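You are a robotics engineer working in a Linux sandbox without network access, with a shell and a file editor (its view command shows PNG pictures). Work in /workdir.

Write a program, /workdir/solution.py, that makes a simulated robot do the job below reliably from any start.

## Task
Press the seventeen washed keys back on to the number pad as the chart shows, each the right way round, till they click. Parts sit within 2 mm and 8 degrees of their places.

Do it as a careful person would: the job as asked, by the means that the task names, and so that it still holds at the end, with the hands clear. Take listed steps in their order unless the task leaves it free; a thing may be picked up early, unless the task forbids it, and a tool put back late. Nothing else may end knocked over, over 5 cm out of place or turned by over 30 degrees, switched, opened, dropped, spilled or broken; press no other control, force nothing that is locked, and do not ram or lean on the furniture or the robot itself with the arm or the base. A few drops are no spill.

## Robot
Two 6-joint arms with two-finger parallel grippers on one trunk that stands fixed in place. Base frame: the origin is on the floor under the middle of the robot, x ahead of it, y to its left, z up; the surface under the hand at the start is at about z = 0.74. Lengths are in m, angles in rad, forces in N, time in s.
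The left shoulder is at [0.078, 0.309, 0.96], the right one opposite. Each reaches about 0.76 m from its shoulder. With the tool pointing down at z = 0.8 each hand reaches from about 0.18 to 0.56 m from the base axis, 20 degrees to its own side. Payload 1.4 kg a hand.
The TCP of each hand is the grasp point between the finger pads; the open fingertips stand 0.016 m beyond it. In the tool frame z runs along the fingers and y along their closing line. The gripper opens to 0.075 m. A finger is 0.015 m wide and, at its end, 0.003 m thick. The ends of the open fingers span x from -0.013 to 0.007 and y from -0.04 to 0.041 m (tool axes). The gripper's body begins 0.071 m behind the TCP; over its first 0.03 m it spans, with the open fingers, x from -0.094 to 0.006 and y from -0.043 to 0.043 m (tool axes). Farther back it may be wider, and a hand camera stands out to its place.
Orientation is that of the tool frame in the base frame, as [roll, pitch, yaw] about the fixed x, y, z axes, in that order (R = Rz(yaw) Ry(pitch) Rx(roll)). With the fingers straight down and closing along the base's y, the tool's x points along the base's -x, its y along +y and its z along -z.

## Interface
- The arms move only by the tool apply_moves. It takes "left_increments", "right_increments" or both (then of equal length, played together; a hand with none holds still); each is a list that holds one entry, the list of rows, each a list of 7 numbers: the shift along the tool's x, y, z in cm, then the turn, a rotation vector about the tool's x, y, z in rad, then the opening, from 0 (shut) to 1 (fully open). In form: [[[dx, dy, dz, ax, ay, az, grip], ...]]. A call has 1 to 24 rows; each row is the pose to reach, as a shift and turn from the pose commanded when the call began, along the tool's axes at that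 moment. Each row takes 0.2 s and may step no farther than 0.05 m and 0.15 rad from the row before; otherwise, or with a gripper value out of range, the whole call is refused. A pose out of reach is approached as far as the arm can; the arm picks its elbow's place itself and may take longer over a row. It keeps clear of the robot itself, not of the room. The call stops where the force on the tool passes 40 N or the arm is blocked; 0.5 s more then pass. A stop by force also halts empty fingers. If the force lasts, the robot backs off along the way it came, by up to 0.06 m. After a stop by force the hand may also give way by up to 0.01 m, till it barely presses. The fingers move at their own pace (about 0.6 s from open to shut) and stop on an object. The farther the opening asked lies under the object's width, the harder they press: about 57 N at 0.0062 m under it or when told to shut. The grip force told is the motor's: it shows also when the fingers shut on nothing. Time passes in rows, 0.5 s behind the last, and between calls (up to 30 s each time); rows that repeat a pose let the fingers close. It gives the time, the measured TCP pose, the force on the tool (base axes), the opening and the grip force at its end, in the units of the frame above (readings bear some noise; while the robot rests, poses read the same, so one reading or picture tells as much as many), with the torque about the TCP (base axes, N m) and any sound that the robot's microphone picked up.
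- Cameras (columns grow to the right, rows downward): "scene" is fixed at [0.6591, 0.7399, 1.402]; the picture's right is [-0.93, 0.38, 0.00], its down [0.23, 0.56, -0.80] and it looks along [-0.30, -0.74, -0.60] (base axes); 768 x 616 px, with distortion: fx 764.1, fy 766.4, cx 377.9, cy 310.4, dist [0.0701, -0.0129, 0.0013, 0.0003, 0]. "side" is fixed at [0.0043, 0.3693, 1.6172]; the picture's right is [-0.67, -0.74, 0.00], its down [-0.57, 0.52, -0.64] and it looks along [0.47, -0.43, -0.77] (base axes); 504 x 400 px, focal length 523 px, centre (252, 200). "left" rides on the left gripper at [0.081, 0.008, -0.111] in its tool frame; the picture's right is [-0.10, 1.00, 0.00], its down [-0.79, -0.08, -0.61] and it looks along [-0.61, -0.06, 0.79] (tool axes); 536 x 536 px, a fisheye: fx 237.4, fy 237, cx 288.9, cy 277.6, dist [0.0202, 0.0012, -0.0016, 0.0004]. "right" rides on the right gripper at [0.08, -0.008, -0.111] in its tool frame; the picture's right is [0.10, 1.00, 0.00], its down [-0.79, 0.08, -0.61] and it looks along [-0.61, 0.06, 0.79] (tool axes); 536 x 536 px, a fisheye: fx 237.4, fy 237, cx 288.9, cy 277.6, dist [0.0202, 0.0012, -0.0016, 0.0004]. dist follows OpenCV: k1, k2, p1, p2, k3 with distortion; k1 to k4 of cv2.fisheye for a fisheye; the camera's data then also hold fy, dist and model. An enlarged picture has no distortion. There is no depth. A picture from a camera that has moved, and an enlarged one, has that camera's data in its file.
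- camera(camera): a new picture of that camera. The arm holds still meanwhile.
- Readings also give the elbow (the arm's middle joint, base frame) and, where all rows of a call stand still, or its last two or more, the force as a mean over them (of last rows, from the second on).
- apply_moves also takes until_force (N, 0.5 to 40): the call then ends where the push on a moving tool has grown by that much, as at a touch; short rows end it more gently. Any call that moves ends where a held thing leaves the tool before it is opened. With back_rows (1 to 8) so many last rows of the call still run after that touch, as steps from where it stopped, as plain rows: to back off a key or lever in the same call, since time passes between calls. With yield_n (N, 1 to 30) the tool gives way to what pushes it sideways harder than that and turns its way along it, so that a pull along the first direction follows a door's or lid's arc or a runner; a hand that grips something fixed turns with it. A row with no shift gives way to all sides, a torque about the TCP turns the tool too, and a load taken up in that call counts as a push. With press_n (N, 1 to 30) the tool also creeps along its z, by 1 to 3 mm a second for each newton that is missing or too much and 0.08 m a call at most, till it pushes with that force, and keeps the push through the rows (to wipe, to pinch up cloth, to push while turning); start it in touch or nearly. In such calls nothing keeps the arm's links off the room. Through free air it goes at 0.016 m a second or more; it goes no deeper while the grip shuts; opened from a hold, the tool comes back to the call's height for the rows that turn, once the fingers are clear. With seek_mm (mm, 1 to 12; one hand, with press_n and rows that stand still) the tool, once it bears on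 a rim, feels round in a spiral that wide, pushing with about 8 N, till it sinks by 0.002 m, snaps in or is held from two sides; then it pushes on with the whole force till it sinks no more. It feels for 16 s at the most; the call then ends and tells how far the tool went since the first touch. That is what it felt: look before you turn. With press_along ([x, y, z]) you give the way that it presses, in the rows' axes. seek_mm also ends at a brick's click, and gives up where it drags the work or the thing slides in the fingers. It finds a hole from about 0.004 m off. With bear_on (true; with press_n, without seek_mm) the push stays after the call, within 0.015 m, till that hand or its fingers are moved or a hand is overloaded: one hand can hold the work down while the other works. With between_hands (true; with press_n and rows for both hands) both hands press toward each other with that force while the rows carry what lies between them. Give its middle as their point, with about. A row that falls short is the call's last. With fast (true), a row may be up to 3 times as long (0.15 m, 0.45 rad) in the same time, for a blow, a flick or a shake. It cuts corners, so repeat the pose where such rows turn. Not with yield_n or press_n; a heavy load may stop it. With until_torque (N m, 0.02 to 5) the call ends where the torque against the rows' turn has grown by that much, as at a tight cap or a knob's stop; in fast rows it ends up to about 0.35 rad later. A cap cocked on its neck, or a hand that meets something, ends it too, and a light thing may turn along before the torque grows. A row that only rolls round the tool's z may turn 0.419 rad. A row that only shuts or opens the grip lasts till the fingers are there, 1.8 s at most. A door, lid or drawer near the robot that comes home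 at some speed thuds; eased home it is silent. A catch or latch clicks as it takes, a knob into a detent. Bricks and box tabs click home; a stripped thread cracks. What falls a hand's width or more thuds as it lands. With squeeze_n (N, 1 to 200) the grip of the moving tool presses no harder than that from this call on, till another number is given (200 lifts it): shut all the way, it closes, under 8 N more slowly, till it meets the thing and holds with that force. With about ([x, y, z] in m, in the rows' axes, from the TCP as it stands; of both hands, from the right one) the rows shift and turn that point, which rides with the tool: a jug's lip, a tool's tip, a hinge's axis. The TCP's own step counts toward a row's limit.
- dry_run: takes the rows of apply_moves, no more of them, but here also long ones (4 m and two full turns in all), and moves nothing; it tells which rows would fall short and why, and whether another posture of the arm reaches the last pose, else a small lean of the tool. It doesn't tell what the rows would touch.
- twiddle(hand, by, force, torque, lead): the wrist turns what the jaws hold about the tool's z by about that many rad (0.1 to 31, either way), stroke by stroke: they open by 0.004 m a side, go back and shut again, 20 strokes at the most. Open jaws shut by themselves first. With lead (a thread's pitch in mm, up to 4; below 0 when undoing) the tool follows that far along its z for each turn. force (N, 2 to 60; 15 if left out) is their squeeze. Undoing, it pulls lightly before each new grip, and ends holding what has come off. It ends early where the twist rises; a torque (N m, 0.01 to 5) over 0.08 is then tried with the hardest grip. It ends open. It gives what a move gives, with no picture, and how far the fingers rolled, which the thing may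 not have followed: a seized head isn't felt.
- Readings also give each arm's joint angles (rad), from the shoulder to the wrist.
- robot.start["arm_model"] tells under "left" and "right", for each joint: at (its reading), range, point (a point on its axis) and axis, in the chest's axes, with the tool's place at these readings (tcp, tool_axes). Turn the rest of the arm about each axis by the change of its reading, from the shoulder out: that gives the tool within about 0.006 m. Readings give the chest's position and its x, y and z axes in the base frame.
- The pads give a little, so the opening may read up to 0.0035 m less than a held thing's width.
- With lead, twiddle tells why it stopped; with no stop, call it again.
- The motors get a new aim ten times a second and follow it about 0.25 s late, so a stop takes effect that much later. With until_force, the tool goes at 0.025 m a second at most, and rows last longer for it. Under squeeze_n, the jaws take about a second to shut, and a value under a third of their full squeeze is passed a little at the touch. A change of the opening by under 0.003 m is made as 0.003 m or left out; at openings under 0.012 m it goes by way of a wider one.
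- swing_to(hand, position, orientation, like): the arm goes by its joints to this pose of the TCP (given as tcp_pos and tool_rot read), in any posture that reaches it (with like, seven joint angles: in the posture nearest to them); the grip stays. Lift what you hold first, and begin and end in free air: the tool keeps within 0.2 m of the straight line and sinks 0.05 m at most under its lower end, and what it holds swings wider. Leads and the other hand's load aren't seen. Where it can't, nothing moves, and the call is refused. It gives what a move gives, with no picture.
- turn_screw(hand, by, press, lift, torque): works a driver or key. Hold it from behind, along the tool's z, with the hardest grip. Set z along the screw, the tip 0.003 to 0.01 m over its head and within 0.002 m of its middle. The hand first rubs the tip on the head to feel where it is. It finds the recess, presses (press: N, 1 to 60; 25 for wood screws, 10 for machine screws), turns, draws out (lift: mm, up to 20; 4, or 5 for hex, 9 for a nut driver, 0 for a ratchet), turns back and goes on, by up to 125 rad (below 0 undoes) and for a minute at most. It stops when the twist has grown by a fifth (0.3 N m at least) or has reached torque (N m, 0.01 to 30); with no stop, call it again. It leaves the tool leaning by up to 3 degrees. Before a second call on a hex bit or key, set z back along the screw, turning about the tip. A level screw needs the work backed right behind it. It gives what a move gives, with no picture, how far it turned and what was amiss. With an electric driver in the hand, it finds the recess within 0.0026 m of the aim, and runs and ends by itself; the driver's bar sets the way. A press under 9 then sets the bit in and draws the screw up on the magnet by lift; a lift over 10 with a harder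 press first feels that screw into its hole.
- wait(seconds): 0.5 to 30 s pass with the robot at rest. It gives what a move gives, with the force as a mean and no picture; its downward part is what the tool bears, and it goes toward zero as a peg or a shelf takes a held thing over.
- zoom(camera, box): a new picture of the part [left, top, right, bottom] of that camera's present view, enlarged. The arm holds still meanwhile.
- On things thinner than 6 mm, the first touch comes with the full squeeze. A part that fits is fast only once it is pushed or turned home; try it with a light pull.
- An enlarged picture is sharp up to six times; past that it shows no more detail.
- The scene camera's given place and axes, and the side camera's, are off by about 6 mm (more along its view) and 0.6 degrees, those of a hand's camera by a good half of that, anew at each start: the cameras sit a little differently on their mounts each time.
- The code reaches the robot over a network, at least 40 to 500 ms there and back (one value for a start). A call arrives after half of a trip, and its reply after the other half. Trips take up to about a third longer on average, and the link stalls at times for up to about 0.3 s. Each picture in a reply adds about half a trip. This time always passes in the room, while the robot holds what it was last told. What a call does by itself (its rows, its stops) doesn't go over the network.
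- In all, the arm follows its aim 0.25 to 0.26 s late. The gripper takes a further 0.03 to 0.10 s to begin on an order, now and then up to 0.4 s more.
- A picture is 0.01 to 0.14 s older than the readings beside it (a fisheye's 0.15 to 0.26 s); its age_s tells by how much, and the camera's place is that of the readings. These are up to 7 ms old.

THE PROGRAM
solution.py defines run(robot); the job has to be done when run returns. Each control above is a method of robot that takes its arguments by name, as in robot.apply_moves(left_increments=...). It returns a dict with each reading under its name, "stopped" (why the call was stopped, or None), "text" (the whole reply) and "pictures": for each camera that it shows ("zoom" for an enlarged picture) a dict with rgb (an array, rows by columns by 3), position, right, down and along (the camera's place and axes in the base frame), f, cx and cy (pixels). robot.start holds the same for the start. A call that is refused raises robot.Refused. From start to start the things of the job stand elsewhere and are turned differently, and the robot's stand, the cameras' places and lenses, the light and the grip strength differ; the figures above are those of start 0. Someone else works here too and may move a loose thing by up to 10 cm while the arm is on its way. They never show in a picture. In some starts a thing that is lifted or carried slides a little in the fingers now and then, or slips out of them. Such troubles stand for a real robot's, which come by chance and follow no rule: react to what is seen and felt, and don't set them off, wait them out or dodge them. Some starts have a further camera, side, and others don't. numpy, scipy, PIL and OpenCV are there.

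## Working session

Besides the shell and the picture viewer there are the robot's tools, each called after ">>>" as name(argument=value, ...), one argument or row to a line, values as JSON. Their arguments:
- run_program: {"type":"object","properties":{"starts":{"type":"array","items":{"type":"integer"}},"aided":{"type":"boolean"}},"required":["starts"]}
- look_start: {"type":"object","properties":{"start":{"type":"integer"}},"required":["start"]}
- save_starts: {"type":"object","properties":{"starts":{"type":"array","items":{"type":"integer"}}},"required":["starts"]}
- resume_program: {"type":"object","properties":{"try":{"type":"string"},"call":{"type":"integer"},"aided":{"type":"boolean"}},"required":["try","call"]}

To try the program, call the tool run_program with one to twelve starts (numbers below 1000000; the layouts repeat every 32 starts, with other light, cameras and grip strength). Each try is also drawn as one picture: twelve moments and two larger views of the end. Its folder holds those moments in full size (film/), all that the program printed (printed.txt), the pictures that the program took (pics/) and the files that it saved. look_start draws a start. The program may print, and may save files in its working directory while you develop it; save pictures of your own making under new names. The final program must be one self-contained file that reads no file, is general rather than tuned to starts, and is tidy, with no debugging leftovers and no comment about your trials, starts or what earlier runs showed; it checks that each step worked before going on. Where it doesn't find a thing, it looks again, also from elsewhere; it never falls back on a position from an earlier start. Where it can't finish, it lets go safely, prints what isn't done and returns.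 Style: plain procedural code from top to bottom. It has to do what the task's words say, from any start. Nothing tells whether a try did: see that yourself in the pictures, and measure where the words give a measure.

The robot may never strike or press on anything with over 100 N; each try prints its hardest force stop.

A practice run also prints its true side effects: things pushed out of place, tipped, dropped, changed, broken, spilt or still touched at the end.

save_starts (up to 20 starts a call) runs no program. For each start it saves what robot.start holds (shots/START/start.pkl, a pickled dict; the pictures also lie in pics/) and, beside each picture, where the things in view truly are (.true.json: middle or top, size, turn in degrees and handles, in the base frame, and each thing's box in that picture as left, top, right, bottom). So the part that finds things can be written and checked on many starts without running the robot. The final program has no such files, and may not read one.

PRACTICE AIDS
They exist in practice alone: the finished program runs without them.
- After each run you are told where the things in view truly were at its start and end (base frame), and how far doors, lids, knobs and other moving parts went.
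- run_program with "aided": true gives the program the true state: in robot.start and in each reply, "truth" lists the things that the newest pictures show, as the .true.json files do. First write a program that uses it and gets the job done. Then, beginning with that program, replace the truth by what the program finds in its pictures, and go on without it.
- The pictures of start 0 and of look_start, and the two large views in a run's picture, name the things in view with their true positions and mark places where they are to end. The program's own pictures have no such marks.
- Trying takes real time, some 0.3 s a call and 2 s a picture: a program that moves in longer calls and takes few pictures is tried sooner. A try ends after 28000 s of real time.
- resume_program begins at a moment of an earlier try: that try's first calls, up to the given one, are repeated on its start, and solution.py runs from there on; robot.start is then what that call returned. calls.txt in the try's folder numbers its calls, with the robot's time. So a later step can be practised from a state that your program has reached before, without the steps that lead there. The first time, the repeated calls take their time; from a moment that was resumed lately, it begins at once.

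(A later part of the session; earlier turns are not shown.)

View /tmp/m.png

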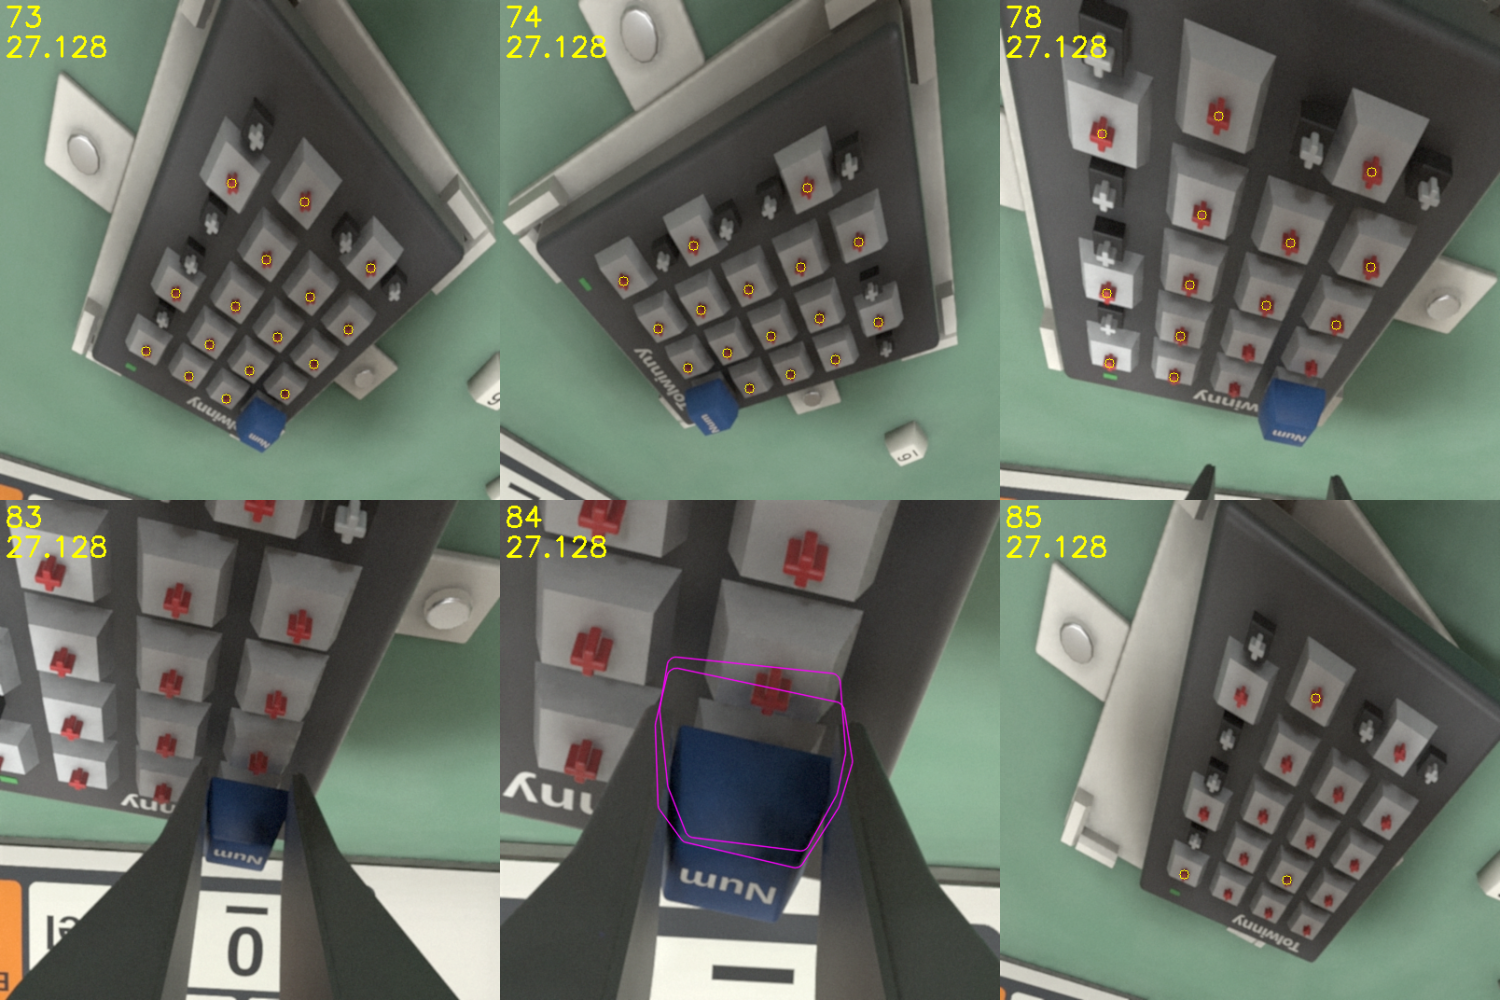

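```bash
cd /workdir && wc -l src/* && cat src/10_head* src/20_geometry* src/30_arm*
```

```text
   53 src/10_head.py
   48 src/15_legends.py
  111 src/20_geometry.py
  329 src/30_arm.py
  447 src/40_vision.py
  249 src/50_plan.py
  162 src/60_search.py
  409 src/70_handle.py
 1808 total
"""Put the seventeen keys back on the number pad.

The arms' readings are only roughly right, so each arm is calibrated against the pad with its own hand camera,
and every key is taken and set on its stem by sight. Poses are 4 x 4 matrices in a world frame that is fixed by
the first sight of the pad. The frames of the pad and of a key have x to the right and y up, as they are read.
A twist is a shift and a rotation vector, both along the world's axes.
"""
import functools
import itertools

import cv2
import numpy as np
from scipy.spatial import ConvexHull
from scipy.spatial.transform import Rotation

MM = 0.001
DEG = np.pi / 180
UP = np.array([0.0, 0.0, 1.0])
BENCH_Z = 0.74

# The chart: row and column of each key's middle, its width and height in key places, and its colour.
CHART = {
    "Num": (0, 0, 1, 1, "blue"), "/": (0, 1, 1, 1, "grey"), "x": (0, 2, 1, 1, "grey"), "-": (0, 3, 1, 1, "grey"),
    "7": (1, 0, 1, 1, "white"), "8": (1, 1, 1, 1, "white"), "9": (1, 2, 1, 1, "white"),
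    "4": (2, 0, 1, 1, "white"), "5": (2, 1, 1, 1, "white"), "6": (2, 2, 1, 1, "white"), "+": (1.5, 3, 1, 2, "grey"),
    "1": (3, 0, 1, 1, "white"), "2": (3, 1, 1, 1, "white"), "3": (3, 2, 1, 1, "white"),
    "0": (4, 0.5, 2, 1, "white"), "Del": (4, 2, 1, 1, "white"), "Enter": (3.5, 3, 1, 2, "orange"),
}
# Quarter turns after which a key looks the same.
SAME_AFTER = {"/": 2, "-": 2, "+": 2, "x": 1}
PITCH = 19.05 * MM
# Heights over the bench: the middle of a stem, its top, and the underside of a key that has clicked home.
STEM_Z = 27.5 * MM
STEM_TOP = 29.3 * MM
SEAT_Z = 25.7 * MM
# Half width, half length and height of the pad in its holder, with its keys on.
PAD_BOX = np.array([50, 68, 40]) * MM
# The same of the holder with the bare pad, and of the bar that its two screw tabs form.
HOLDER_BOXES = np.array([(50, 68, 20), (70, 14, 6)]) * MM
# A square key is the hull of three rings of balls: their distance from its middle and their height.
KEY_RINGS = np.array([(8.05, 0.95), (7.88, 5.9), (5.95, 13.1)]) * MM
KEY_ROUNDING = 0.95 * MM
KEY_HEIGHT = 14.05 * MM
LEGEND_Z = 14.45 * MM
# Turns that lay a standing key on a sloping side, or on its top.
FALLEN_TILTS = np.array([(105, 0, 0), (0, 105, 0), (180, 0, 0)]) * DEG
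# Sections of a finger in the tool frame: z, least and greatest x, thickness, in mm.
FINGER_SECTIONS = [(16, -4, 6, 2), (-9, -25, 6.5, 6), (-60, -70, 7, 29)]
FINGERTIP = np.array([5.6, 0.9, 15.6]) * MM
# The point between the fingertips' corners that are lowest when the hand leans forward.
PINCH = np.array([6, 0, 16]) * MM
FULL_GAP = 0.075

# ---------------------------------------------------------------- geometry

def rotation(vector):
    return cv2.Rodrigues(np.asarray(vector, float))[0]


def frame(axes=None, origin=(0, 0, 0)):
    pose = np.eye(4)
    pose[:3, :3] = np.eye(3) if axes is None else axes
    pose[:3, 3] = origin
    return pose


def inverse(pose):
    return frame(pose[:3, :3].T, -pose[:3, :3].T @ pose[:3, 3])


def placed(pose, points):
    return np.asarray(points, float) @ pose[:3, :3].T + pose[:3, 3]


def nudged(pose, twist):
    return frame(rotation(twist[3:]) @ pose[:3, :3], pose[:3, 3] + twist[:3])


def shifted(pose, shift):
    return frame(pose[:3, :3], pose[:3, 3] + shift)


def twist_between(start, end):
    turn = cv2.Rodrigues(end[:3, :3] @ start[:3, :3].T)[0].ravel()
    return np.concatenate([end[:3, 3] - start[:3, 3], turn])


def twist_carrier(lever):
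    """Matrix that turns a twist about one point into the twist about a point `lever` away from it."""
    carrier = np.eye(6)
    carrier[:3, 3:] = np.cross(lever, np.eye(3))
    return carrier


def orthonormal(columns):
    left, _, right = np.linalg.svd(np.array(columns, float).T)
    return left @ right


def yaw_of(pose):
    return np.arctan2(pose[1, 0], pose[0, 0])


def tilt_of(pose):
    return np.arccos(np.clip(pose[2, 2], -1, 1))


def tool_axes(heading, lean):
    """Fingers that close level and point down, leaning toward `heading`; the camera looks that way too."""
    return rotation(UP * heading) @ rotation([0, -lean, 0]) @ np.diag([-1.0, 1.0, -1.0])


@functools.cache
def key_corners(size):
    """Points whose convex hull is a key of this width and height (in key places)."""
    extra = (np.array(size) - 1) * PITCH / 2
    ball = [(np.cos(round_z) * np.cos(rise), np.sin(round_z) * np.cos(rise), np.sin(rise))
            for round_z in np.linspace(0, np.pi / 2, 5) for rise in np.linspace(-np.pi / 2, np.pi / 2, 11)]
    corner = np.vstack([np.append(half + extra, height) + KEY_ROUNDING * np.array(ball) for half, height in KEY_RINGS])
    points = np.vstack([corner * [x, y, 1] for x in (-1, 1) for y in (-1, 1)])
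    return points[ConvexHull(points).vertices]


def size_of(name):
    return CHART[name][2:4]


def body_of(name, pose):
    return placed(pose, key_corners(size_of(name)))


def middle_of(pose):
    return placed(pose, UP * KEY_HEIGHT / 2)


def resting(size, axes, spot):
    """The pose of a key with these axes that touches the bench with its middle over `spot`."""
    lowest = (key_corners(size) @ axes[2]).min()
    return frame(axes, spot - np.append(middle_of(frame(axes))[:2], lowest))


def spot_under(name, pose):
    return np.append(middle_of(pose)[:2], body_of(name, pose)[:, 2].min())


def stands(pose):
    return tilt_of(pose) < 40 * DEG


def seat_of(job, name, height=SEAT_Z):
    row, column = CHART[name][:2]
    return job["pad"] @ frame(origin=[(column - 1.5) * PITCH, (2 - row) * PITCH, height])


def finger_pieces(gap):
    """Convex pieces of the two fingers in the tool frame."""
    pieces = []
    for side in (-1, 1):
        rings = [[(x * MM, side * (gap / 2 + y * MM), z * MM) for x in (low, high) for y in (0, thickness)]
                 for z, low, high, thickness in FINGER_SECTIONS]
        pieces += [np.array(first + second) for first, second in zip(rings, rings[1:])]
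    return pieces


# ---------------------------------------------------------------- the arms and their errors

JOINTS = [0, 1, 3, 4, 5, 6]
SHOULDER = 1
# The joints that fine corrections may use, the fewest first.
TRIM_CHOICES = [[SHOULDER], [3], [4], [SHOULDER, 4], [3, 4], [SHOULDER, 3], [SHOULDER, 3, 4], [0, SHOULDER, 2]]
# Parts of an arm's error vector: place of its base, joint offsets, play, sag under its own weight, place of its
# camera, and a drift of the joints that holds only near the present posture.
BASE, OFFSET, PLAY, SAG, MOUNT, DRIFT = (slice(6 * part, 6 * part + 6) for part in range(6))
USUAL_ERROR = np.concatenate([np.zeros(12), [3, 1, 1, 1.5, 2, 1], [0, -35, 60, -100, 0, 0], np.zeros(12)]) * MM
ERROR_SPREAD = np.array([30, 30, 8, 12, 20, 70, 0, 20, 20, 50, 50, 60, 1, 0.7, 0.7, 1, 1, 1,
                         0, 20, 30, 50, 30, 0, 3, 3, 3, 6, 6, 6, 1.2, 1.2, 2, 3, 2.5, 2]) * MM
# How far the command has to lead each joint to move it down (first row) and up, as first guessed.
USUAL_LEAD = np.array([[-12, -35, -22, -25, -21, -15], [11, 25, 15, 23, 21, 15]]) * MM
TAP_GAIN = np.array([1.0, 1.0, 1.0, 1.3, 1.3, 1.0])
STIFFNESS = np.array([80.0, 80.0, 80.0, 10.0, 10.0, 10.0])
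ELBOW_RANGE = (0.42, 2.75)
# Outermost points of the gripper's body and of its camera, in the tool frame, and the least x that they may have.
HAND_POINTS = np.array([(x, y, z) for x, wide, z in [(-94, 43, -71), (6, 43, -71), (75, 22, -92), (100, 22, -108)]
                        for y in (-wide, 0, wide)]) * MM
TRUNK_FRONT = 0.2


def read_tool(reading, hand):
    roll, pitch, yaw = reading[hand + "_tool_rot"]
    return frame(rotation([0, 0, yaw]) @ rotation([0, pitch, 0]) @ rotation([roll, 0, 0]), reading[hand + "_tcp_pos"])


def chain(arm, angles):
    """Tool pose as the robot reckons it at these joint angles, and its Jacobian."""
    link = arm["chest"]
    points, axes = [], []
    for point, axis, angle in zip(arm["points"], arm["axes"], angles - arm["at"]):
        points.append(link[:3, :3] @ point + link[:3, 3])
        axes.append(link[:3, :3] @ axis)
        turn = rotation(axis * angle)
        link = link @ frame(turn, point - turn @ point)
    tool = link @ arm["tool"]
    return tool, np.hstack([np.cross(axes, tool[:3, 3] - points), axes]).T


def take_reading(arm, reading):
    hand = arm["hand"]
    angles = np.array(reading[hand + "_joint angles"])[JOINTS]
    tool, jacobian = chain(arm, angles)
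    weights = np.array([4, 4, 4, 1, 1, 1])
    miss = twist_between(tool, read_tool(reading, hand)) * weights
    system = np.vstack([jacobian * weights[:, None], np.eye(6)])
    arm["motors"] = angles + np.linalg.lstsq(system, np.concatenate([miss, np.zeros(6)]), rcond=None)[0]
    arm["gap"] = reading[hand + "_finger_gap"]
    arm["heard"] += str(reading.get("heard", ""))


def new_arm(robot, hand):
    start = robot.start
    model, picture = start["arm_model"][hand], start["pictures"][hand]
    axes = np.array(model["axis"])[JOINTS]
    limits = np.array(model["range"])[JOINTS].T
    limits[:, 2] = ELBOW_RANGE
    camera = frame(orthonormal([picture["right"], picture["down"], picture["along"]]), picture["position"])
    arm = {
        "robot": robot, "hand": hand, "lens": picture, "mount": inverse(read_tool(start, hand)) @ camera,
        "chest": frame(orthonormal(start["chest axes"]), start["chest position"]),
        "tool": frame(orthonormal(model["tool_axes"]), model["tcp"]),
        "points": np.array(model["point"])[JOINTS], "axes": axes / np.linalg.norm(axes, axis=1)[:, None],
        "at": np.array(model["at"])[JOINTS], "limits": limits,
        "error": USUAL_ERROR.copy(), "doubt": np.diag(ERROR_SPREAD ** 2), "lead": USUAL_LEAD.copy(),
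        "tap": np.outer([-1, 1], [0, 6, 0, 4, 4, 0]) * MM, "heard": "", "parked": False, "unsure": False,
    }
    arm["foot"] = placed(arm["chest"], arm["points"][0])
    take_reading(arm, start)
    arm.update(aim=arm["motors"], grip=arm["gap"])
    return arm


def play_taken(arm):
    return np.tanh((arm["aim"] - arm["motors"]) / 0.003)


def joints_now(arm):
    return arm["motors"] - arm["error"][PLAY] * play_taken(arm)


def true_tool(arm, angles=None):
    """Best estimate of where the tool is, or would be at these joint angles, and its Jacobian."""
    angles = joints_now(arm) if angles is None else angles
    error = arm["error"]
    sag = error[SAG] * chain(arm, angles)[1][2]
    tool, jacobian = chain(arm, angles + error[OFFSET] + error[DRIFT] + sag)
    foot = frame(origin=arm["foot"])
    return nudged(foot, error[BASE]) @ inverse(foot) @ tool, jacobian


def tool_now(arm):
    return true_tool(arm)[0]


def mount_of(arm):
    return nudged(arm["mount"], arm["error"][MOUNT])


def camera_now(arm):
    """Pose of the hand's camera, and how its twist depends on the arm's error vector."""
    tool, jacobian = true_tool(arm)
    camera = tool @ mount_of(arm)
    by_joints = twist_carrier(camera[:3, 3] - tool[:3, 3]) @ jacobian
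    by_base = twist_carrier(camera[:3, 3] - arm["foot"])
    by_mount = np.kron(np.eye(2), tool[:3, :3])
    return camera, np.hstack([by_base, by_joints, -by_joints * play_taken(arm), by_joints * jacobian[2],
                              by_mount, by_joints])


def learn_error(arm, measure):
    """Iterated Kalman update. `measure()` gives the misses, in standard deviations, and their slopes."""
    before, doubt = arm["error"], arm["doubt"]
    for step in range(5):
        miss, slope = measure()
        noise = np.diag(1 + miss ** 2 / 2 * (step > 1))
        gain = np.linalg.solve(slope @ doubt @ slope.T + noise, slope @ doubt).T
        arm["error"] = before + gain @ (miss + slope @ (arm["error"] - before))
    doubt = doubt - gain @ slope @ doubt
    arm["doubt"] = (doubt + doubt.T) / 2


def bearing(arm, point):
    return np.arctan2(point[1] - arm["foot"][1], point[0] - arm["foot"][0])


def joints_near(arm, goal, angles=None, margin=0.04):
    """Joint angles near these that truly bring the tool to `goal`; short of that, its place counts before its turn."""
    low, high = arm["limits"][0] + margin, arm["limits"][1] - margin
    weights = np.repeat([1, 0.05], 3)
    rearmost = min(placed(goal, HAND_POINTS)[:, 0].min(), goal[0, 3] - 0.045)
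    goal = shifted(goal, [max(TRUNK_FRONT - rearmost, 0), 0, 0])
    if angles is None:
        angles = np.array([bearing(arm, goal[:3, 3]) * arm["axes"][0][2], 0.8, 1.5, 0.4, np.pi / 2, 0.0])
    for _ in range(20):
        tool, jacobian = true_tool(arm, angles)
        miss, slopes = twist_between(tool, goal) * weights, jacobian * weights[:, None]
        for _ in range(2):
            step = np.linalg.solve(slopes.T @ slopes + 1e-6 * np.eye(6), slopes.T @ miss)
            slopes = slopes * np.where(step < 0, angles > low, angles < high)
        angles = np.clip(angles + step / max(1, np.abs(step).max() / 0.6), low, high)
        if np.abs(step).max() < 0.002:
            break
    return angles


def joints_for(arm, goal, margin):
    """Joint angles that truly bring the tool to `goal`, or None if that is out of reach or too near the trunk."""
    angles = joints_near(arm, goal, margin=margin)
    return angles if np.abs(twist_between(true_tool(arm, angles)[0], goal)).max() < 2e-4 else None


# ---------------------------------------------------------------- moving

def restate_aim(arm):
    """Command the present posture outright. Rows count from the last command, which is unsure after one fell short."""
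    posture = np.zeros(7)
    posture[JOINTS] = np.clip(arm["motors"], arm["limits"][0] + 0.03, arm["limits"][1] - 0.03)
    tool = chain(arm, posture[JOINTS])[0]
    turn = Rotation.from_matrix(tool[:3, :3]).as_euler("xyz")
    try:
        take_reading(arm, arm["robot"].swing_to(hand=arm["hand"], position=tool[:3, 3].tolist(),
                                                orientation=turn.tolist(), like=posture.tolist()))
        arm.update(aim=posture[JOINTS], unsure=False)
    except arm["robot"].Refused:
        arm["unsure"] = True


def send(arm, aims, gap=None, **options):
    """Command these joint aims, one a row, with the fingers at `gap`. Tells whether all rows ran."""
    arm["grip"] = arm["grip"] if gap is None else gap
    path, last = [], arm["aim"]
    for aim in aims:
        step = twist_between(chain(arm, last)[0], chain(arm, aim)[0])
        parts = int(max(np.linalg.norm(step[:3]) / 0.045, np.linalg.norm(step[3:]) / 0.14)) + 1
        path += list(np.linspace(last, aim, parts + 1)[1:])
        last = aim
    before = arm["motors"]
    for first in range(0, len(path), 24):
        part = path[first:first + 24]
        origin = inverse(chain(arm, arm["aim"])[0])
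        steps = [twist_between(np.eye(4), origin @ chain(arm, aim)[0]) for aim in part]
        opening = float(np.clip(arm["grip"] / FULL_GAP, 0, 1))
        rows = [(step * [100, 100, 100, 1, 1, 1]).tolist() + [opening] for step in steps]
        reply = arm["robot"].apply_moves(**{arm["hand"] + "_increments": [rows]}, **options)
        take_reading(arm, reply)
        fell_short = "out of reach" in reply["text"]
        whole = not (fell_short or reply["stopped"])
        arm["aim"] = arm["motors"] if reply["stopped"] else part[-1]
        if fell_short or arm["unsure"]:
            restate_aim(arm)
        if not whole:
            break
    kept = np.ones(len(USUAL_ERROR))
    kept[DRIFT] = 0.9 * np.exp(-np.abs(arm["motors"] - before).max() / 0.3)
    arm["error"] = arm["error"] * kept
    arm["doubt"] = arm["doubt"] * np.outer(kept, kept) + np.diag((1 - kept ** 2) * ERROR_SPREAD ** 2)
    return whole


def follow(arm, path, gap=None):
    """Move the joints along `path`, with each command leading its joint by what friction takes, then relax."""
    start = joints_now(arm)
    turned_at, way, aims = start, np.zeros(6), []
    for angles in path:
        moving = (np.abs(angles - turned_at) > 0.002) | ((angles - turned_at) * way > 0)
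        way = np.where(moving, np.sign(angles - turned_at), way)
        turned_at = np.where(moving, angles, turned_at)
        aims.append(angles + lead_for(arm, way, angles))
    whole = send(arm, aims + [aims[-1]] * 2 + [path[-1] + lead_for(arm, 0.35, path[-1])], gap)
    if whole:
        short = np.clip(path[-1] - joints_now(arm), -0.008, 0.008) * (np.abs(path[-1] - start) > 0.008)
        arm["lead"] += 0.3 * short * np.array([way < 0, way > 0])
        arm["lead"] = np.clip(arm["lead"], USUAL_LEAD - 0.025, USUAL_LEAD + 0.025)
    return whole


def lead_for(arm, way, angles=None):
    """How far the command leads the joints to move them this way. The shoulder's friction grows with the reach."""
    low, high = arm["lead"]
    lead = (high + low) / 2 + way * (high - low) / 2
    lead[SHOULDER] *= 0.3 - 1.65 * chain(arm, arm["motors"] if angles is None else angles)[1][2, SHOULDER]
    return lead


def go(arm, *goals, stride=0.035, gap=None):
    """Move the tool through these poses on straight lines, slowing at the end of each. Tells whether it could."""
    path, tool = [joints_now(arm)], tool_now(arm)
    for goal in goals:
        twist = twist_between(tool, goal)
        rows = int(1.5 * max(np.linalg.norm(twist[:3]) / stride, np.linalg.norm(twist[3:]) / 0.12)) + 2
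        for share in np.sin(np.linspace(0, np.pi / 2, rows + 1)[1:]):
            path.append(joints_near(arm, nudged(tool, twist * share), path[-1]))
        tool = goal
    return follow(arm, path[1:], gap)


def lift(arm, height):
    return go(arm, shifted(tool_now(arm), UP * height), stride=height / 3)


def set_gap(arm, gap, **options):
    return send(arm, [arm["aim"]] * 2, gap, **options)


def ramp(arm, aim, rows):
    return send(arm, list(np.linspace(arm["aim"], aim, rows + 1)[1:]) + [aim] * 3)


def point_jacobian(arm, offset):
    """Where the point at `offset` in the tool frame is, and how it moves with the joints."""
    tool, jacobian = true_tool(arm)
    return placed(tool, offset), (twist_carrier(tool[:3, :3] @ offset) @ jacobian)[:3]


def trim_turns(slopes, miss):
    """Turns of as few joints as will take out most of this miss."""
    for joints in TRIM_CHOICES:
        turns = np.zeros(6)
        turns[joints] = np.linalg.lstsq(slopes[:, joints], miss, rcond=None)[0]
        at_odds = np.linalg.norm(slopes * turns, axis=0).max() > 5 * np.linalg.norm(miss)
        if np.linalg.norm(miss - slopes @ turns) < 0.65 and not at_odds:
            break
    return turns / max(1, np.abs(turns).max() / 0.02)


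def trim(arm, offset, target, gauge):
    """Tap the joints along until a point of the tool is at `target`, that is, `gauge @ miss` is shorter than 1.

    Tells whether it got there, and from so near that no new look is needed.
    """
    first_miss = np.linalg.norm(gauge @ (target - point_jacobian(arm, offset)[0]))
    for tap in range(16):
        point, jacobian = point_jacobian(arm, offset)
        miss = gauge @ (target - point)
        if np.linalg.norm(miss) < 1:
            dbg("     trim", tap, "%.2f -> %.2f" % (first_miss, np.linalg.norm(miss)))
            return first_miss < 3
        if np.linalg.norm(miss) > first_miss + 6:
            break
        turns = trim_turns(gauge @ jacobian, miss)
        start, way = joints_now(arm), np.sign(turns)
        braced = start + lead_for(arm, 0.7 * way + 0.35 * (way == 0))
        push = TAP_GAIN * turns + np.where(way < 0, *arm["tap"]) * abs(way)
        peak = start + lead_for(arm, way + 0.35 * (way == 0)) + push
        if not send(arm, [braced, peak, braced + turns, start + turns + lead_for(arm, 0.35)]):
            break
        moved = joints_now(arm) - start
        stuck = moved * way < np.minimum(0.0006, abs(turns) / 2)
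        more = way * np.where(stuck, 0.002, np.clip(0.4 * (turns - moved) * way, -0.012, 0.004))
        arm["tap"] = np.clip(arm["tap"] + more * np.array([way < 0, way > 0]), -0.028, 0.028)
    dbg("     trim FAILED", tap, "%.2f -> %.2f" % (first_miss, np.linalg.norm(miss)))
    return False


def line_up(arm, offset, target, tolerance):
    """Trim a point of the tool to a little over `target`, on the slanting way by which the shoulder will lower it."""
    way = point_jacobian(arm, offset)[1][:, SHOULDER]
    way = way / way[2]
    gauge = np.vstack([(np.eye(3) - np.outer(way, UP))[:2] / tolerance, UP / (5 * MM)])
    return trim(arm, offset, target + 4 * MM * way, gauge)


def lower(arm, offset, height):
    """Let the shoulder alone bring a point of the tool down to `height`, or to a light touch on the way."""
    point, jacobian = point_jacobian(arm, offset)
    first, last = arm["aim"].copy(), arm["aim"].copy()
    first[SHOULDER] = joints_now(arm)[SHOULDER] + lead_for(arm, 1)[SHOULDER]
    last[SHOULDER] = first[SHOULDER] + (height - point[2]) / jacobian[2, SHOULDER] + 0.012
    send(arm, list(np.linspace(first, last, 7)) + [last] * 3)


def bear_down(arm, offset, forces):
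    """Push straight down with a point of the tool, harder each time until it clicks. Tells whether it did."""
    at_ease = joints_now(arm) + lead_for(arm, 0)
    per_newton = -point_jacobian(arm, offset)[1][2] / STIFFNESS
    for force in forces:
        whole = ramp(arm, at_ease + per_newton * force, 6)
        dbg("     press", force, arm["robot"].last.get(arm["hand"] + "_mean force"), arm["heard"], arm["gap"])
        if clicked(arm) or not whole:
            break
    ramp(arm, at_ease + per_newton, 4)
    return clicked(arm)


def clicked(arm):
    return "snap" in arm["heard"] or "click" in arm["heard"]
```

```bash
cd /workdir && cat src/40_vision*
```

```text
# ---------------------------------------------------------------- pictures

def look(arm, centre, radius):
    """An enlarged picture of the ball of this radius round `centre`."""
    camera, lens = camera_now(arm)[0], arm["lens"]
    local = placed(inverse(camera), centre)
    distance = np.linalg.norm(local)
    angle = min(np.arccos(local[2] / distance), 50 * DEG)
    middle = local[:2] / np.linalg.norm(local[:2]) * angle * lens["f"] + [lens["cx"], lens["cy"]]
    width = lens["rgb"].shape[1]
    half = int(np.clip(np.arctan(radius / distance) * lens["f"], width / 12, width / 5))
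    u, v = np.clip(middle, half, width - half).astype(int).tolist()
    picture = arm["robot"].zoom(camera=arm["hand"], box=[u - half, v - half, u + half, v + half])["pictures"]["zoom"]
    return hand_view(arm, picture)


def hand_view(arm, picture):
    rgb = cv2.GaussianBlur(np.asarray(picture["rgb"], np.float32), (0, 0), 0.7)
    view = {"rgb": rgb, "f": picture["f"], "middle": np.array([picture["cx"], picture["cy"]]), "camera": mount_of(arm)}
    view = hide(dict(view, hidden=0), finger_pieces(arm["gap"]))
    view["mount"], view["gap"] = view["camera"], arm["gap"]  # dbg
    view["camera"] = camera_now(arm)[0]
    return view


def pixels_of(view, points):
    local = placed(inverse(view["camera"]), points)
    return local[..., :2] / np.maximum(local[..., 2:], 0.01) * view["f"] + view["middle"]


def pixel_slopes(view, points, pivot):
    """How the pixels of these points move with a twist of theirs about `pivot`: an array of n x 2 x 6."""
    axes = view["camera"][:3, :3].T
    local = placed(inverse(view["camera"]), points)
    depth = local[:, 2, None, None]
    by_shift = (axes[:2] - local[:, :2, None] / depth * axes[2]) * view["f"] / depth
    return np.concatenate([by_shift, np.cross((points - pivot)[:, None], by_shift)], axis=2)


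def pixels_per_metre(view, point):
    return view["f"] / max(placed(inverse(view["camera"]), point)[2], 0.01)


def point_under(view, pixels, height):
    """Where the rays through these pixels meet the level plane at `height`."""
    flat = (np.asarray(pixels, float) - view["middle"]) / view["f"]
    rays = flat @ view["camera"][:3, :2].T + view["camera"][:3, 2]
    origin = view["camera"][:3, 3]
    return origin + rays * (height - origin[2]) / np.minimum(rays[..., 2:], -1e-3)


def sample(image, pixels):
    pixels = np.asarray(pixels, np.float32)
    grid = pixels.reshape(len(pixels), -1, 2)
    values = cv2.remap(image, grid, None, cv2.INTER_LINEAR, borderMode=cv2.BORDER_REPLICATE)
    return values.reshape(pixels.shape[:-1] + image.shape[2:])


def outline_mask(view, bodies):
    mask = np.zeros(view["rgb"].shape[:2], np.uint8)
    for points in bodies:
        pixels = np.clip(pixels_of(view, points), -20000, 20000)
        cv2.fillConvexPoly(mask, cv2.convexHull(np.round(pixels).astype(np.int32)), 1)
    return mask


def clear_space(hidden):
    """For each pixel, how far it is from the hidden ones and from the picture's border."""
    free = 1 - hidden
    free[[0, -1]] = free[:, [0, -1]] = 0
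    return cv2.distanceTransform(free, cv2.DIST_L2, 3)


def not_bench(view):
    """Mask of the pixels whose hue is not the green of the bench."""
    red, green, blue = np.log(cv2.GaussianBlur(view["rgb"], (0, 0), 0.7) + 8).transpose(2, 0, 1)
    greenness, blueness = green - 0.65 * red - 0.35 * blue, blue - red
    bench = greenness > 0.7 * np.percentile(greenness, 90)
    if not bench.any():
        return np.ones(bench.shape, np.uint8)
    other = (greenness < 0.6 * np.median(greenness[bench])) | (np.abs(blueness - np.median(blueness[bench])) > 0.45)
    return cv2.morphologyEx(other.astype(np.uint8), cv2.MORPH_OPEN, np.ones((2, 2)))


def spots_in(view, mask, height):
    """Middles of the patches of `mask` that lie wholly in the picture, and their areas in square mm."""
    _, _, stats, middles = cv2.connectedComponentsWithStats(mask.astype(np.uint8))
    whole = np.all((stats[:, :2] > 0) & (stats[:, :2] + stats[:, 2:4] < mask.shape[::-1]), axis=1)
    local = placed(inverse(view["camera"]), point_under(view, middles[whole], height))
    per_pixel = local[:, 2] ** 3 / np.linalg.norm(local, axis=1) / (view["f"] * MM) ** 2
    return middles[whole], stats[whole, cv2.CC_STAT_AREA] * per_pixel


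def hide(view, bodies):
    """The same view, with what lies behind these convex bodies left out."""
    hidden = view["hidden"] | outline_mask(view, bodies)
    return dict(view, hidden=hidden, space=clear_space(hidden))


# ---------------------------------------------------------------- seeing keys

LEGEND_STEP = 0.25 * MM


@functools.cache
def top_grid(count):
    """A square grid of points on the top of a key, in the order of a picture of its legend."""
    steps = (np.arange(count) - (count - 1) / 2) * LEGEND_STEP
    x, y = np.meshgrid(steps, -steps)
    return np.stack([x, y, np.full_like(x, LEGEND_Z)], axis=-1)


@functools.cache
def legend_picture(name):
    """The legend on `top_grid(48)`: positive where it is lighter than its key, negative where darker."""
    loops = LEGENDS[name].split("|") + [FIGURE_BAR] * name.isdigit()
    loops = [np.array([pair.split(",") for pair in loop.split()], int) * [4, -4] + 240 for loop in loops]
    ink = cv2.fillPoly(np.zeros((481, 481), np.float32), [loop.astype(np.int32) for loop in loops], 1)
    ink = cv2.GaussianBlur(cv2.resize(ink, (48, 48), interpolation=cv2.INTER_AREA), (0, 0), 0.8)
    return ink if CHART[name][4] in ("blue", "grey") else -ink


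def without_shading(picture):
    return picture - cv2.GaussianBlur(picture, (0, 0), 7)


@functools.cache
def legend_pattern(name):
    return without_shading(legend_picture(name))


def top_picture(view, pose, reach):
    """The plane of the key's top as seen from straight above, out to `reach` across the line of sight."""
    eye = placed(inverse(pose), view["camera"][:3, 3]) - UP * LEGEND_Z
    grid = top_grid(48 + 2 * round(reach / max(eye[2] / np.linalg.norm(eye), 0.35) / LEGEND_STEP))
    return without_shading(sample(view["rgb"], pixels_of(view, placed(pose, grid)))[..., 0])


def match_legend(top, name, pose):
    """How well this legend shows in the top picture at `pose` (1 at best), and the pose shifted to where it does."""
    scores = cv2.matchTemplate(top, legend_pattern(name), cv2.TM_CCOEFF_NORMED)
    margin = len(scores) // 2
    row, column = np.array(np.unravel_index(scores[1:-1, 1:-1].argmax(), (2 * margin - 1,) * 2)) + 1
    x = column - margin + peak_offset(*scores[row, column - 1:column + 2])
    y = margin - row - peak_offset(*scores[row - 1:row + 2, column])
    return scores[row, column], pose @ frame(origin=[x * LEGEND_STEP, y * LEGEND_STEP, 0])


def peak_offset(before, peak, after):
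    return np.clip((after - before) / np.maximum(2 * (2 * peak - before - after), 1e-9), -1, 1)


def legend_mark(view, name, pose, reach):
    """How well the legend shows near `pose`, the middle of its ink on the key, and the pixel where that is seen."""
    score, seen = match_legend(top_picture(view, pose, reach), name, pose)
    ink = top_grid(48)[np.abs(legend_picture(name)) > 0.4]
    whole = sample(view["space"], pixels_of(view, placed(seen, ink))).min() > 1
    facing = placed(inverse(pose), view["camera"][:3, 3])[2] > LEGEND_Z + 0.015
    return score * whole * facing, ink.mean(axis=0), pixels_of(view, placed(seen, ink.mean(axis=0)))


def outline_of(view, size, pose):
    """Points spread along a key's outline, their pixels and its tangents."""
    corners = placed(pose, key_corners(size))
    pixels = pixels_of(view, corners)
    ring = cv2.convexHull(pixels.astype(np.float32), returnPoints=False).ravel()
    sides = pixels[np.roll(ring, -1)] - pixels[ring]
    lengths = np.linalg.norm(sides, axis=1)
    along = (np.arange(120) + 0.5) / 120 * lengths.sum()
    side = np.searchsorted(np.cumsum(lengths), along)
    rest = ((np.cumsum(lengths)[side] - along) / lengths[side])[:, None]
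    points = corners[ring][side] * rest + corners[np.roll(ring, -1)][side] * (1 - rest)
    return points, pixels_of(view, points), sides[side] / lengths[side, None]


def outline_misses(view, size, pose, reach):
    """Distances in pixels from the key's outline to the nearest clear edges, and their slopes with its twist.

    Also returns the share of the outline in sight that lies on such edges. A key's sides mirror the bench, so an
    edge counts by how far it stands out from what lies outside of it. Where the key meets its shadow, none counts.
    """
    points, pixels, tangents = outline_of(view, size, pose)
    normals = tangents[:, ::-1] * [1, -1]
    count = 2 * round(2 * reach) + 1
    steps = (np.arange(count + 12) - count // 2 - 2) / 2
    lines = pixels[:, None] + steps[:, None] * normals[:, None]
    colours = sum(sample(view["rgb"], lines + aside * tangents[:, None]) for aside in (-1.5, 0, 1.5)) / 3
    strength = np.linalg.norm(colours[:, 2:] - colours[:, :-2], axis=2)
    before, peak, after, *beyond = (strength[:, step:step + count] for step in (0, 1, 2, 5, 7, 9))
    merit = (peak + 1) / (np.max(beyond, axis=0) + 1) * np.exp(-0.25 * (steps[2:2 + count] / reach) ** 2)
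    merit *= (peak > 3) & (peak >= before) & (peak >= after)
    misses = (steps[2:2 + count] + peak_offset(before, peak, after) / 2)[np.arange(len(merit)), merit.argmax(axis=1)]
    foot = placed(pose, key_corners(size))[:, 2].min()
    shadowed = (points[:, 2] < foot + 0.55 * MM) & (foot < BENCH_Z + 12 * MM)
    in_sight = (sample(view["space"], pixels) > reach + 2) & ~shadowed
    clear = in_sight & (merit.max(axis=1) > 1.2)
    slopes = np.einsum("ni,nij->nj", normals, pixel_slopes(view, points, pose[:3, 3]))
    return misses[clear], slopes[clear], np.sum(np.abs(misses[clear]) < 0.7) / max(in_sight.sum(), 50)


def fit_key(view, size, pose, spread, mark=None, reach=1.0 * MM):
    """Fit a key's pose to its outline and to a `mark`, a point of it and its pixel.

    `spread` is how far the pose's twist may be off. Returns the pose and the share of the outline that lies on edges.
    """
    guess, stiffness = pose, np.diag(1 / np.square(spread))
    for wide in np.geomspace(max(reach * pixels_per_metre(view, pose[:3, 3]), 2), 1.2, 9).clip(1.5):
        misses, slopes, share = outline_misses(view, size, pose, wide)
        weights = 1 / (1 + (3 * misses / wide) ** 2) / 0.6 ** 2
        if mark:
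            point = placed(pose, [mark[0]])
            miss = mark[1] - pixels_of(view, point)[0]
            misses, slopes = np.append(misses, miss), np.vstack([slopes, pixel_slopes(view, point, pose[:3, 3])[0]])
            weights = np.append(weights, np.full(2, (0.06 * MM * pixels_per_metre(view, point[0])) ** -2))
        normal = stiffness + slopes.T * weights @ slopes
        pull = stiffness @ twist_between(pose, guess) + slopes.T @ (weights * misses)
        pose = nudged(pose, np.linalg.solve(normal, pull))
    return pose, share


# How far the guessed pose of a key may be off: on the bench, firm in the hand, and after it has moved in the hand.
STANDING = np.array([10 * MM, 10 * MM, 3 * MM, 0.7 * DEG, 0.7 * DEG, 15 * DEG])
HELD = np.repeat([0.15 * MM, 0.4 * DEG], 3)
SLID = np.repeat([3 * MM, 5 * DEG], 3)


def judge_key(view, name, pose, spread, reach):
    """Fit this key near `pose`. Returns how well its legend and its outline agree, and its pose."""
    score, point, pixel = legend_mark(view, name, pose, reach)
    if score > 0.6:
        across = (pixel - pixels_of(view, placed(pose, point))) / pixels_per_metre(view, placed(pose, point))
        pose = shifted(pose, view["camera"][:3, :2] @ across)
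    pose, share = fit_key(view, size_of(name), pose, spread, (point, pixel) if score > 0.6 else None)
    return legend_mark(view, name, pose, 0.5 * MM)[0], share, pose


def track_key(view, name, guesses, spread, reach):
    """The pose of this key if it is seen within `reach` of one of the guessed poses, else None."""
    fits = [judge_key(view, name, guess, spread, reach) for guess in guesses]
    score, share, pose = max(fits, key=lambda fit: fit[0] + fit[1])
    keep("track", view, pose=pose, name=name, guess=guesses[0], spread=spread, reach=reach, quality=(score, share))
    return pose if share > (0.3 if score > 0.7 else 0.6) else None


def read_key(view, centre):
    """Name and pose of the key that stands upright at `centre`, or None."""
    guesses = []
    for yaw in np.arange(0, 360, 10) * DEG:
        pose = frame(rotation(UP * yaw), [*centre[:2], BENCH_Z])
        top = top_picture(view, pose, 8 * MM)
        guesses += [(*match_legend(top, name, pose), name) for name in CHART]
    guesses.sort(key=lambda guess: -guess[0])
    fits = [(*judge_key(view, name, pose, STANDING, 1 * MM), name) for _, pose, name in guesses[:14]]
    score, share, pose, name = max(fits, key=lambda fit: fit[0] + 0.4 * fit[1])
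    keep("read", view, pose=pose, name=name, centre=centre, quality=(score, share))
    dbg("  read", NPIC[0], name, "%.2f %.2f" % (score, share), pose[:3, 3] / MM, "%.0f" % (yaw_of(pose) / DEG))
    return (name, pose) if score > 0.85 and share > 0.35 else None


def read_fallen_key(view, centre, size):
    """The pose of the key of this size that lies on its side or its top at `centre`, or None."""
    patches = cv2.connectedComponents(not_bench(view) * (1 - view["hidden"]))[1]
    column, row = np.clip(pixels_of(view, centre), 0, np.array(patches.shape[::-1]) - 1).astype(int)
    if not patches[row, column]:
        return None
    patch = patches == patches[row, column]
    centre = point_under(view, np.argwhere(patch).mean(axis=0)[::-1], centre[2])
    guesses = []
    for tilt, yaw in itertools.product(FALLEN_TILTS, np.arange(0, 360, 10) * DEG):
        pose = resting(size, rotation(UP * yaw) @ rotation(tilt), [*centre[:2], BENCH_Z])
        guesses.append((np.sum(outline_mask(view, [placed(pose, key_corners(size))]) != patch), pose))
    guesses.sort(key=lambda guess: guess[0])
    pose, share = max((fit_key(view, size, pose, STANDING, reach=1.5 * MM) for _, pose in guesses[:30]),
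                      key=lambda fit: fit[1])
    keep("fallen", view, pose=pose, size=size, centre=centre, quality=(0, share))
    dbg("  fallen", NPIC[0], size, "%.2f" % share, pose[:3, 3] / MM, "%.0f" % (tilt_of(pose) / DEG))
    on_bench = abs(placed(pose, key_corners(size))[:, 2].min() - BENCH_Z) < 10 * MM
    return pose if share > 0.65 and on_bench else None


# ---------------------------------------------------------------- seeing the pad and the fingers

def stem_spots(view):
    """Pixels and areas of the spots that have the colour and about the size of a stem."""
    red, green, blue = view["rgb"].transpose(2, 0, 1)
    mask = (red - np.maximum(green, blue) > 0.27 * (red + 15)) & (green - blue < 0.17 * red + 3)
    spots, areas = spots_in(view, mask, BENCH_Z + STEM_Z)
    sized = (areas > 5) & (areas < 32)
    return spots[sized], areas[sized]


def best_shift(stems, places, reach):
    """The shift up to `reach` that lays the stems best on these places, and then their distances from them."""
    offsets = (places[None] - stems[:, None])[..., :2]
    shifts = np.vstack([[0, 0], offsets[np.linalg.norm(offsets, axis=2) < reach]])
    apart = np.linalg.norm(offsets[None] - shifts[:, None, None], axis=3)
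    best = np.minimum(apart.min(axis=2), 7 * MM).sum(axis=1).argmin()
    return np.append(shifts[best], 0), apart[best]


def read_pad(view):
    """The pose of the bare pad if its stems show in `view`, else None."""
    places = point_under(view, stem_spots(view)[0], BENCH_Z + STEM_Z)
    if len(places) < len(CHART) - 1:
        return None
    fits = []
    for yaw in np.arange(0, 360, 2) * DEG:
        pad = frame(rotation(UP * yaw), [*np.median(places, axis=0)[:2], BENCH_Z])
        stems = np.array([seat_of({"pad": pad}, name, STEM_Z)[:3, 3] for name in CHART])
        shift, apart = best_shift(stems, places, 0.03)
        fits.append((np.minimum(apart.min(axis=1), 7 * MM).mean(), shifted(pad, shift)))
    miss, pad = min(fits, key=lambda fit: fit[0])
    dbg("  pad", miss / MM, pad[:3, 3] / MM, yaw_of(pad) / DEG)
    return pad if miss < 4.5 * MM else None


def stem_marks(job, view, reach):
    """Pairs of a bare stem's middle and the pixel where it is seen."""
    stems = np.array([seat_of(job, name, STEM_Z)[:3, 3] for name in CHART if name not in job["seated"]])
    spots, areas = stem_spots(view)
    if not len(stems) or not len(spots):
        return []
    apart = best_shift(stems, point_under(view, spots, BENCH_Z + STEM_Z), reach)[1]
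    paired = apart.min(axis=1) < 7 * MM
    nearest = apart.argmin(axis=1)[paired]
    return [(stem, spots[spot]) for stem, spot in zip(stems[paired], nearest)
            if areas[spot] > 0.75 * np.median(areas[nearest])
            and sample(view["space"], spots)[spot] > 4 * MM * pixels_per_metre(view, stem)]


def legend_marks(job, view, reach):
    """Pairs of the middle of a seated key's legend and the pixel where it is seen."""
    marks = {name: legend_mark(view, name, seat_of(job, name), reach) for name in job["clicked"]}
    return [(placed(seat_of(job, name), point), pixel) for name, (score, point, pixel) in marks.items() if score > 0.75]


def pad_marks(job, view, reach):
    """Points of the pad and their pixels, without those that are shifted otherwise than most."""
    among_keys = hide(view, [body_of(name, seat_of(job, name)) for name in job["seated"]])
    marks = stem_marks(job, among_keys, reach) + legend_marks(job, view, reach)
    points, pixels = (np.array([mark[part] for mark in marks]).reshape(-1, 3 - part) for part in (0, 1))
    shifts = (pixels - pixels_of(view, points)) / pixels_per_metre(view, job["pad"][:3, 3])
    alike = np.linalg.norm(shifts - shifts[:, None], axis=2) < 0.4 * reach
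    agreed = max(alike, key=np.sum, default=[])
    return points[agreed], pixels[agreed]


def fit_arm_to_pad(job, arm, view, reach):
    """Correct the arm's errors by the marks of the pad. Returns for each of them whether it then agrees."""
    def measure():
        view["camera"][:], by_error = camera_now(arm)
        slopes = -pixel_slopes(view, points, view["camera"][:3, 3]).reshape(-1, 6) @ by_error
        return (pixels - pixels_of(view, points)).ravel() / noise, slopes / noise[:, None]

    before = view["camera"].copy()  # dbg
    doubt = arm["doubt"]
    for within in (reach, 3 * MM):
        points, pixels = pad_marks(job, view, within)
        if len(points) < 2:
            return np.zeros(1, bool)
        noise = np.where(placed(inverse(job["pad"]), points)[:, 2] < STEM_TOP, 0.35, 0.7).repeat(2)
        arm["doubt"] = doubt
        learn_error(arm, measure)
    keep("pad", view, points=points, pixels=pixels, before=before, pad=job["pad"], hand=arm["hand"], seated=set(job["seated"]))
    return np.abs(measure()[0]).reshape(-1, 2).max(axis=1) < 3.5


def fit_pad_to_view(job, view, reach):
    """Move the pad's pose to where its marks are seen."""
    guess, stiffness = job["pad"], np.diag(1 / np.square(SLID))
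    for within in (reach, 5 * MM, 3 * MM, 3 * MM):
        points, pixels = pad_marks(job, view, within)
        slopes = pixel_slopes(view, points, job["pad"][:3, 3]).reshape(-1, 6) / 0.5
        pull = stiffness @ twist_between(job["pad"], guess) + slopes.T @ (pixels - pixels_of(view, points)).ravel() / 0.5
        job["pad"] = nudged(job["pad"], np.linalg.solve(stiffness + slopes.T @ slopes, pull))


def sight_pad(job, arm, view, reach):
    """Correct the arm's errors by the pad in `view`, or the pad's pose if it has moved in its holder.

    Returns how many of its marks agree.
    """
    before, pad = {"error": arm["error"], "doubt": arm["doubt"]}, job["pad"]
    for least in (2, 5):
        agree = fit_arm_to_pad(job, arm, view, reach)
        if agree.sum() >= max(0.75 * len(agree), least):
            return agree.sum()
        arm.update(before)
        view["camera"][:] = camera_now(arm)[0]
        fit_pad_to_view(job, view, 12 * MM)
        dbg("   PAD MOVED?", NPIC[0], agree.sum(), len(agree), tw(twist_between(pad, job["pad"])))
    job["pad"] = pad
    return 0


def sight_bench(arm, name, pose):
    """Correct the arm's errors by a key that was just seen at `pose` and lies on the bench. Returns its new pose."""
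    def measure():
        camera, by_error = camera_now(arm)
        foot = spot_under(name, camera @ seen)
        return (BENCH_Z - foot[2:]) / MM, (twist_carrier(foot - camera[:3, 3]) @ by_error)[2:3] / MM

    seen = inverse(camera_now(arm)[0]) @ pose
    learn_error(arm, measure)
    return camera_now(arm)[0] @ seen


def look_at_fingers(arm):
    lens = arm["lens"]
    u, v = round(lens["cx"]), round(lens["cy"] - 0.12 * lens["f"])
    half = round(0.33 * lens["f"])
    picture = arm["robot"].zoom(camera=arm["hand"], box=[u - half, v - half, u + half, v + half])["pictures"]["zoom"]
    return hand_view(arm, picture)


def sight_fingertips(arm, views):
    """Correct the camera's place on the hand by the tips of the open fingers, which are dark in all `views`."""
    view = dict(views[0], camera=mount_of(arm))
    green = np.max([each["rgb"][..., 1] for each in views], axis=0)
    tips = np.array([(FINGERTIP + [0, arm["gap"] / 2, 0]) * [1, side, 1] for side in (-1, 1)])
    steps = np.arange(-90, 91) * 0.1 * MM * pixels_per_metre(view, tips[0])
    expected = pixels_of(view, tips)
    across = (expected[1] - expected[0]) / np.linalg.norm(expected[1] - expected[0])
    back = across[::-1] * [-1, 1]
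    pixels = []
    for middle in expected:
        patch = sample(green, middle + steps[:, None, None] * back + steps[:, None] * across)
        dark = patch < (np.percentile(patch[-20:], 10) + np.median(patch[:100])) / 2
        labels = cv2.connectedComponents(dark.astype(np.uint8))[1]
        rows, columns = np.nonzero(labels == 1 + np.bincount(labels[-1], minlength=2)[1:].argmax())
        if not len(rows) or rows.min() == 0:
            return False
        pixels.append(middle + steps[rows.min()] * back + steps[columns[rows < rows.min() + 8]].mean() * across)
    pixels = np.array(pixels)
    if np.linalg.norm(np.diff(pixels - expected, axis=0)) > 0.08 * np.linalg.norm(np.diff(expected, axis=0)):
        return False

    def measure():
        view["camera"] = mount_of(arm)
        slopes = np.zeros((4, len(USUAL_ERROR)))
        slopes[:, MOUNT] = -pixel_slopes(view, tips, view["camera"][:3, 3]).reshape(4, 6)
        return (pixels - pixels_of(view, tips)).ravel() / 0.7, slopes / 0.7

    learn_error(arm, measure)
    return True
```

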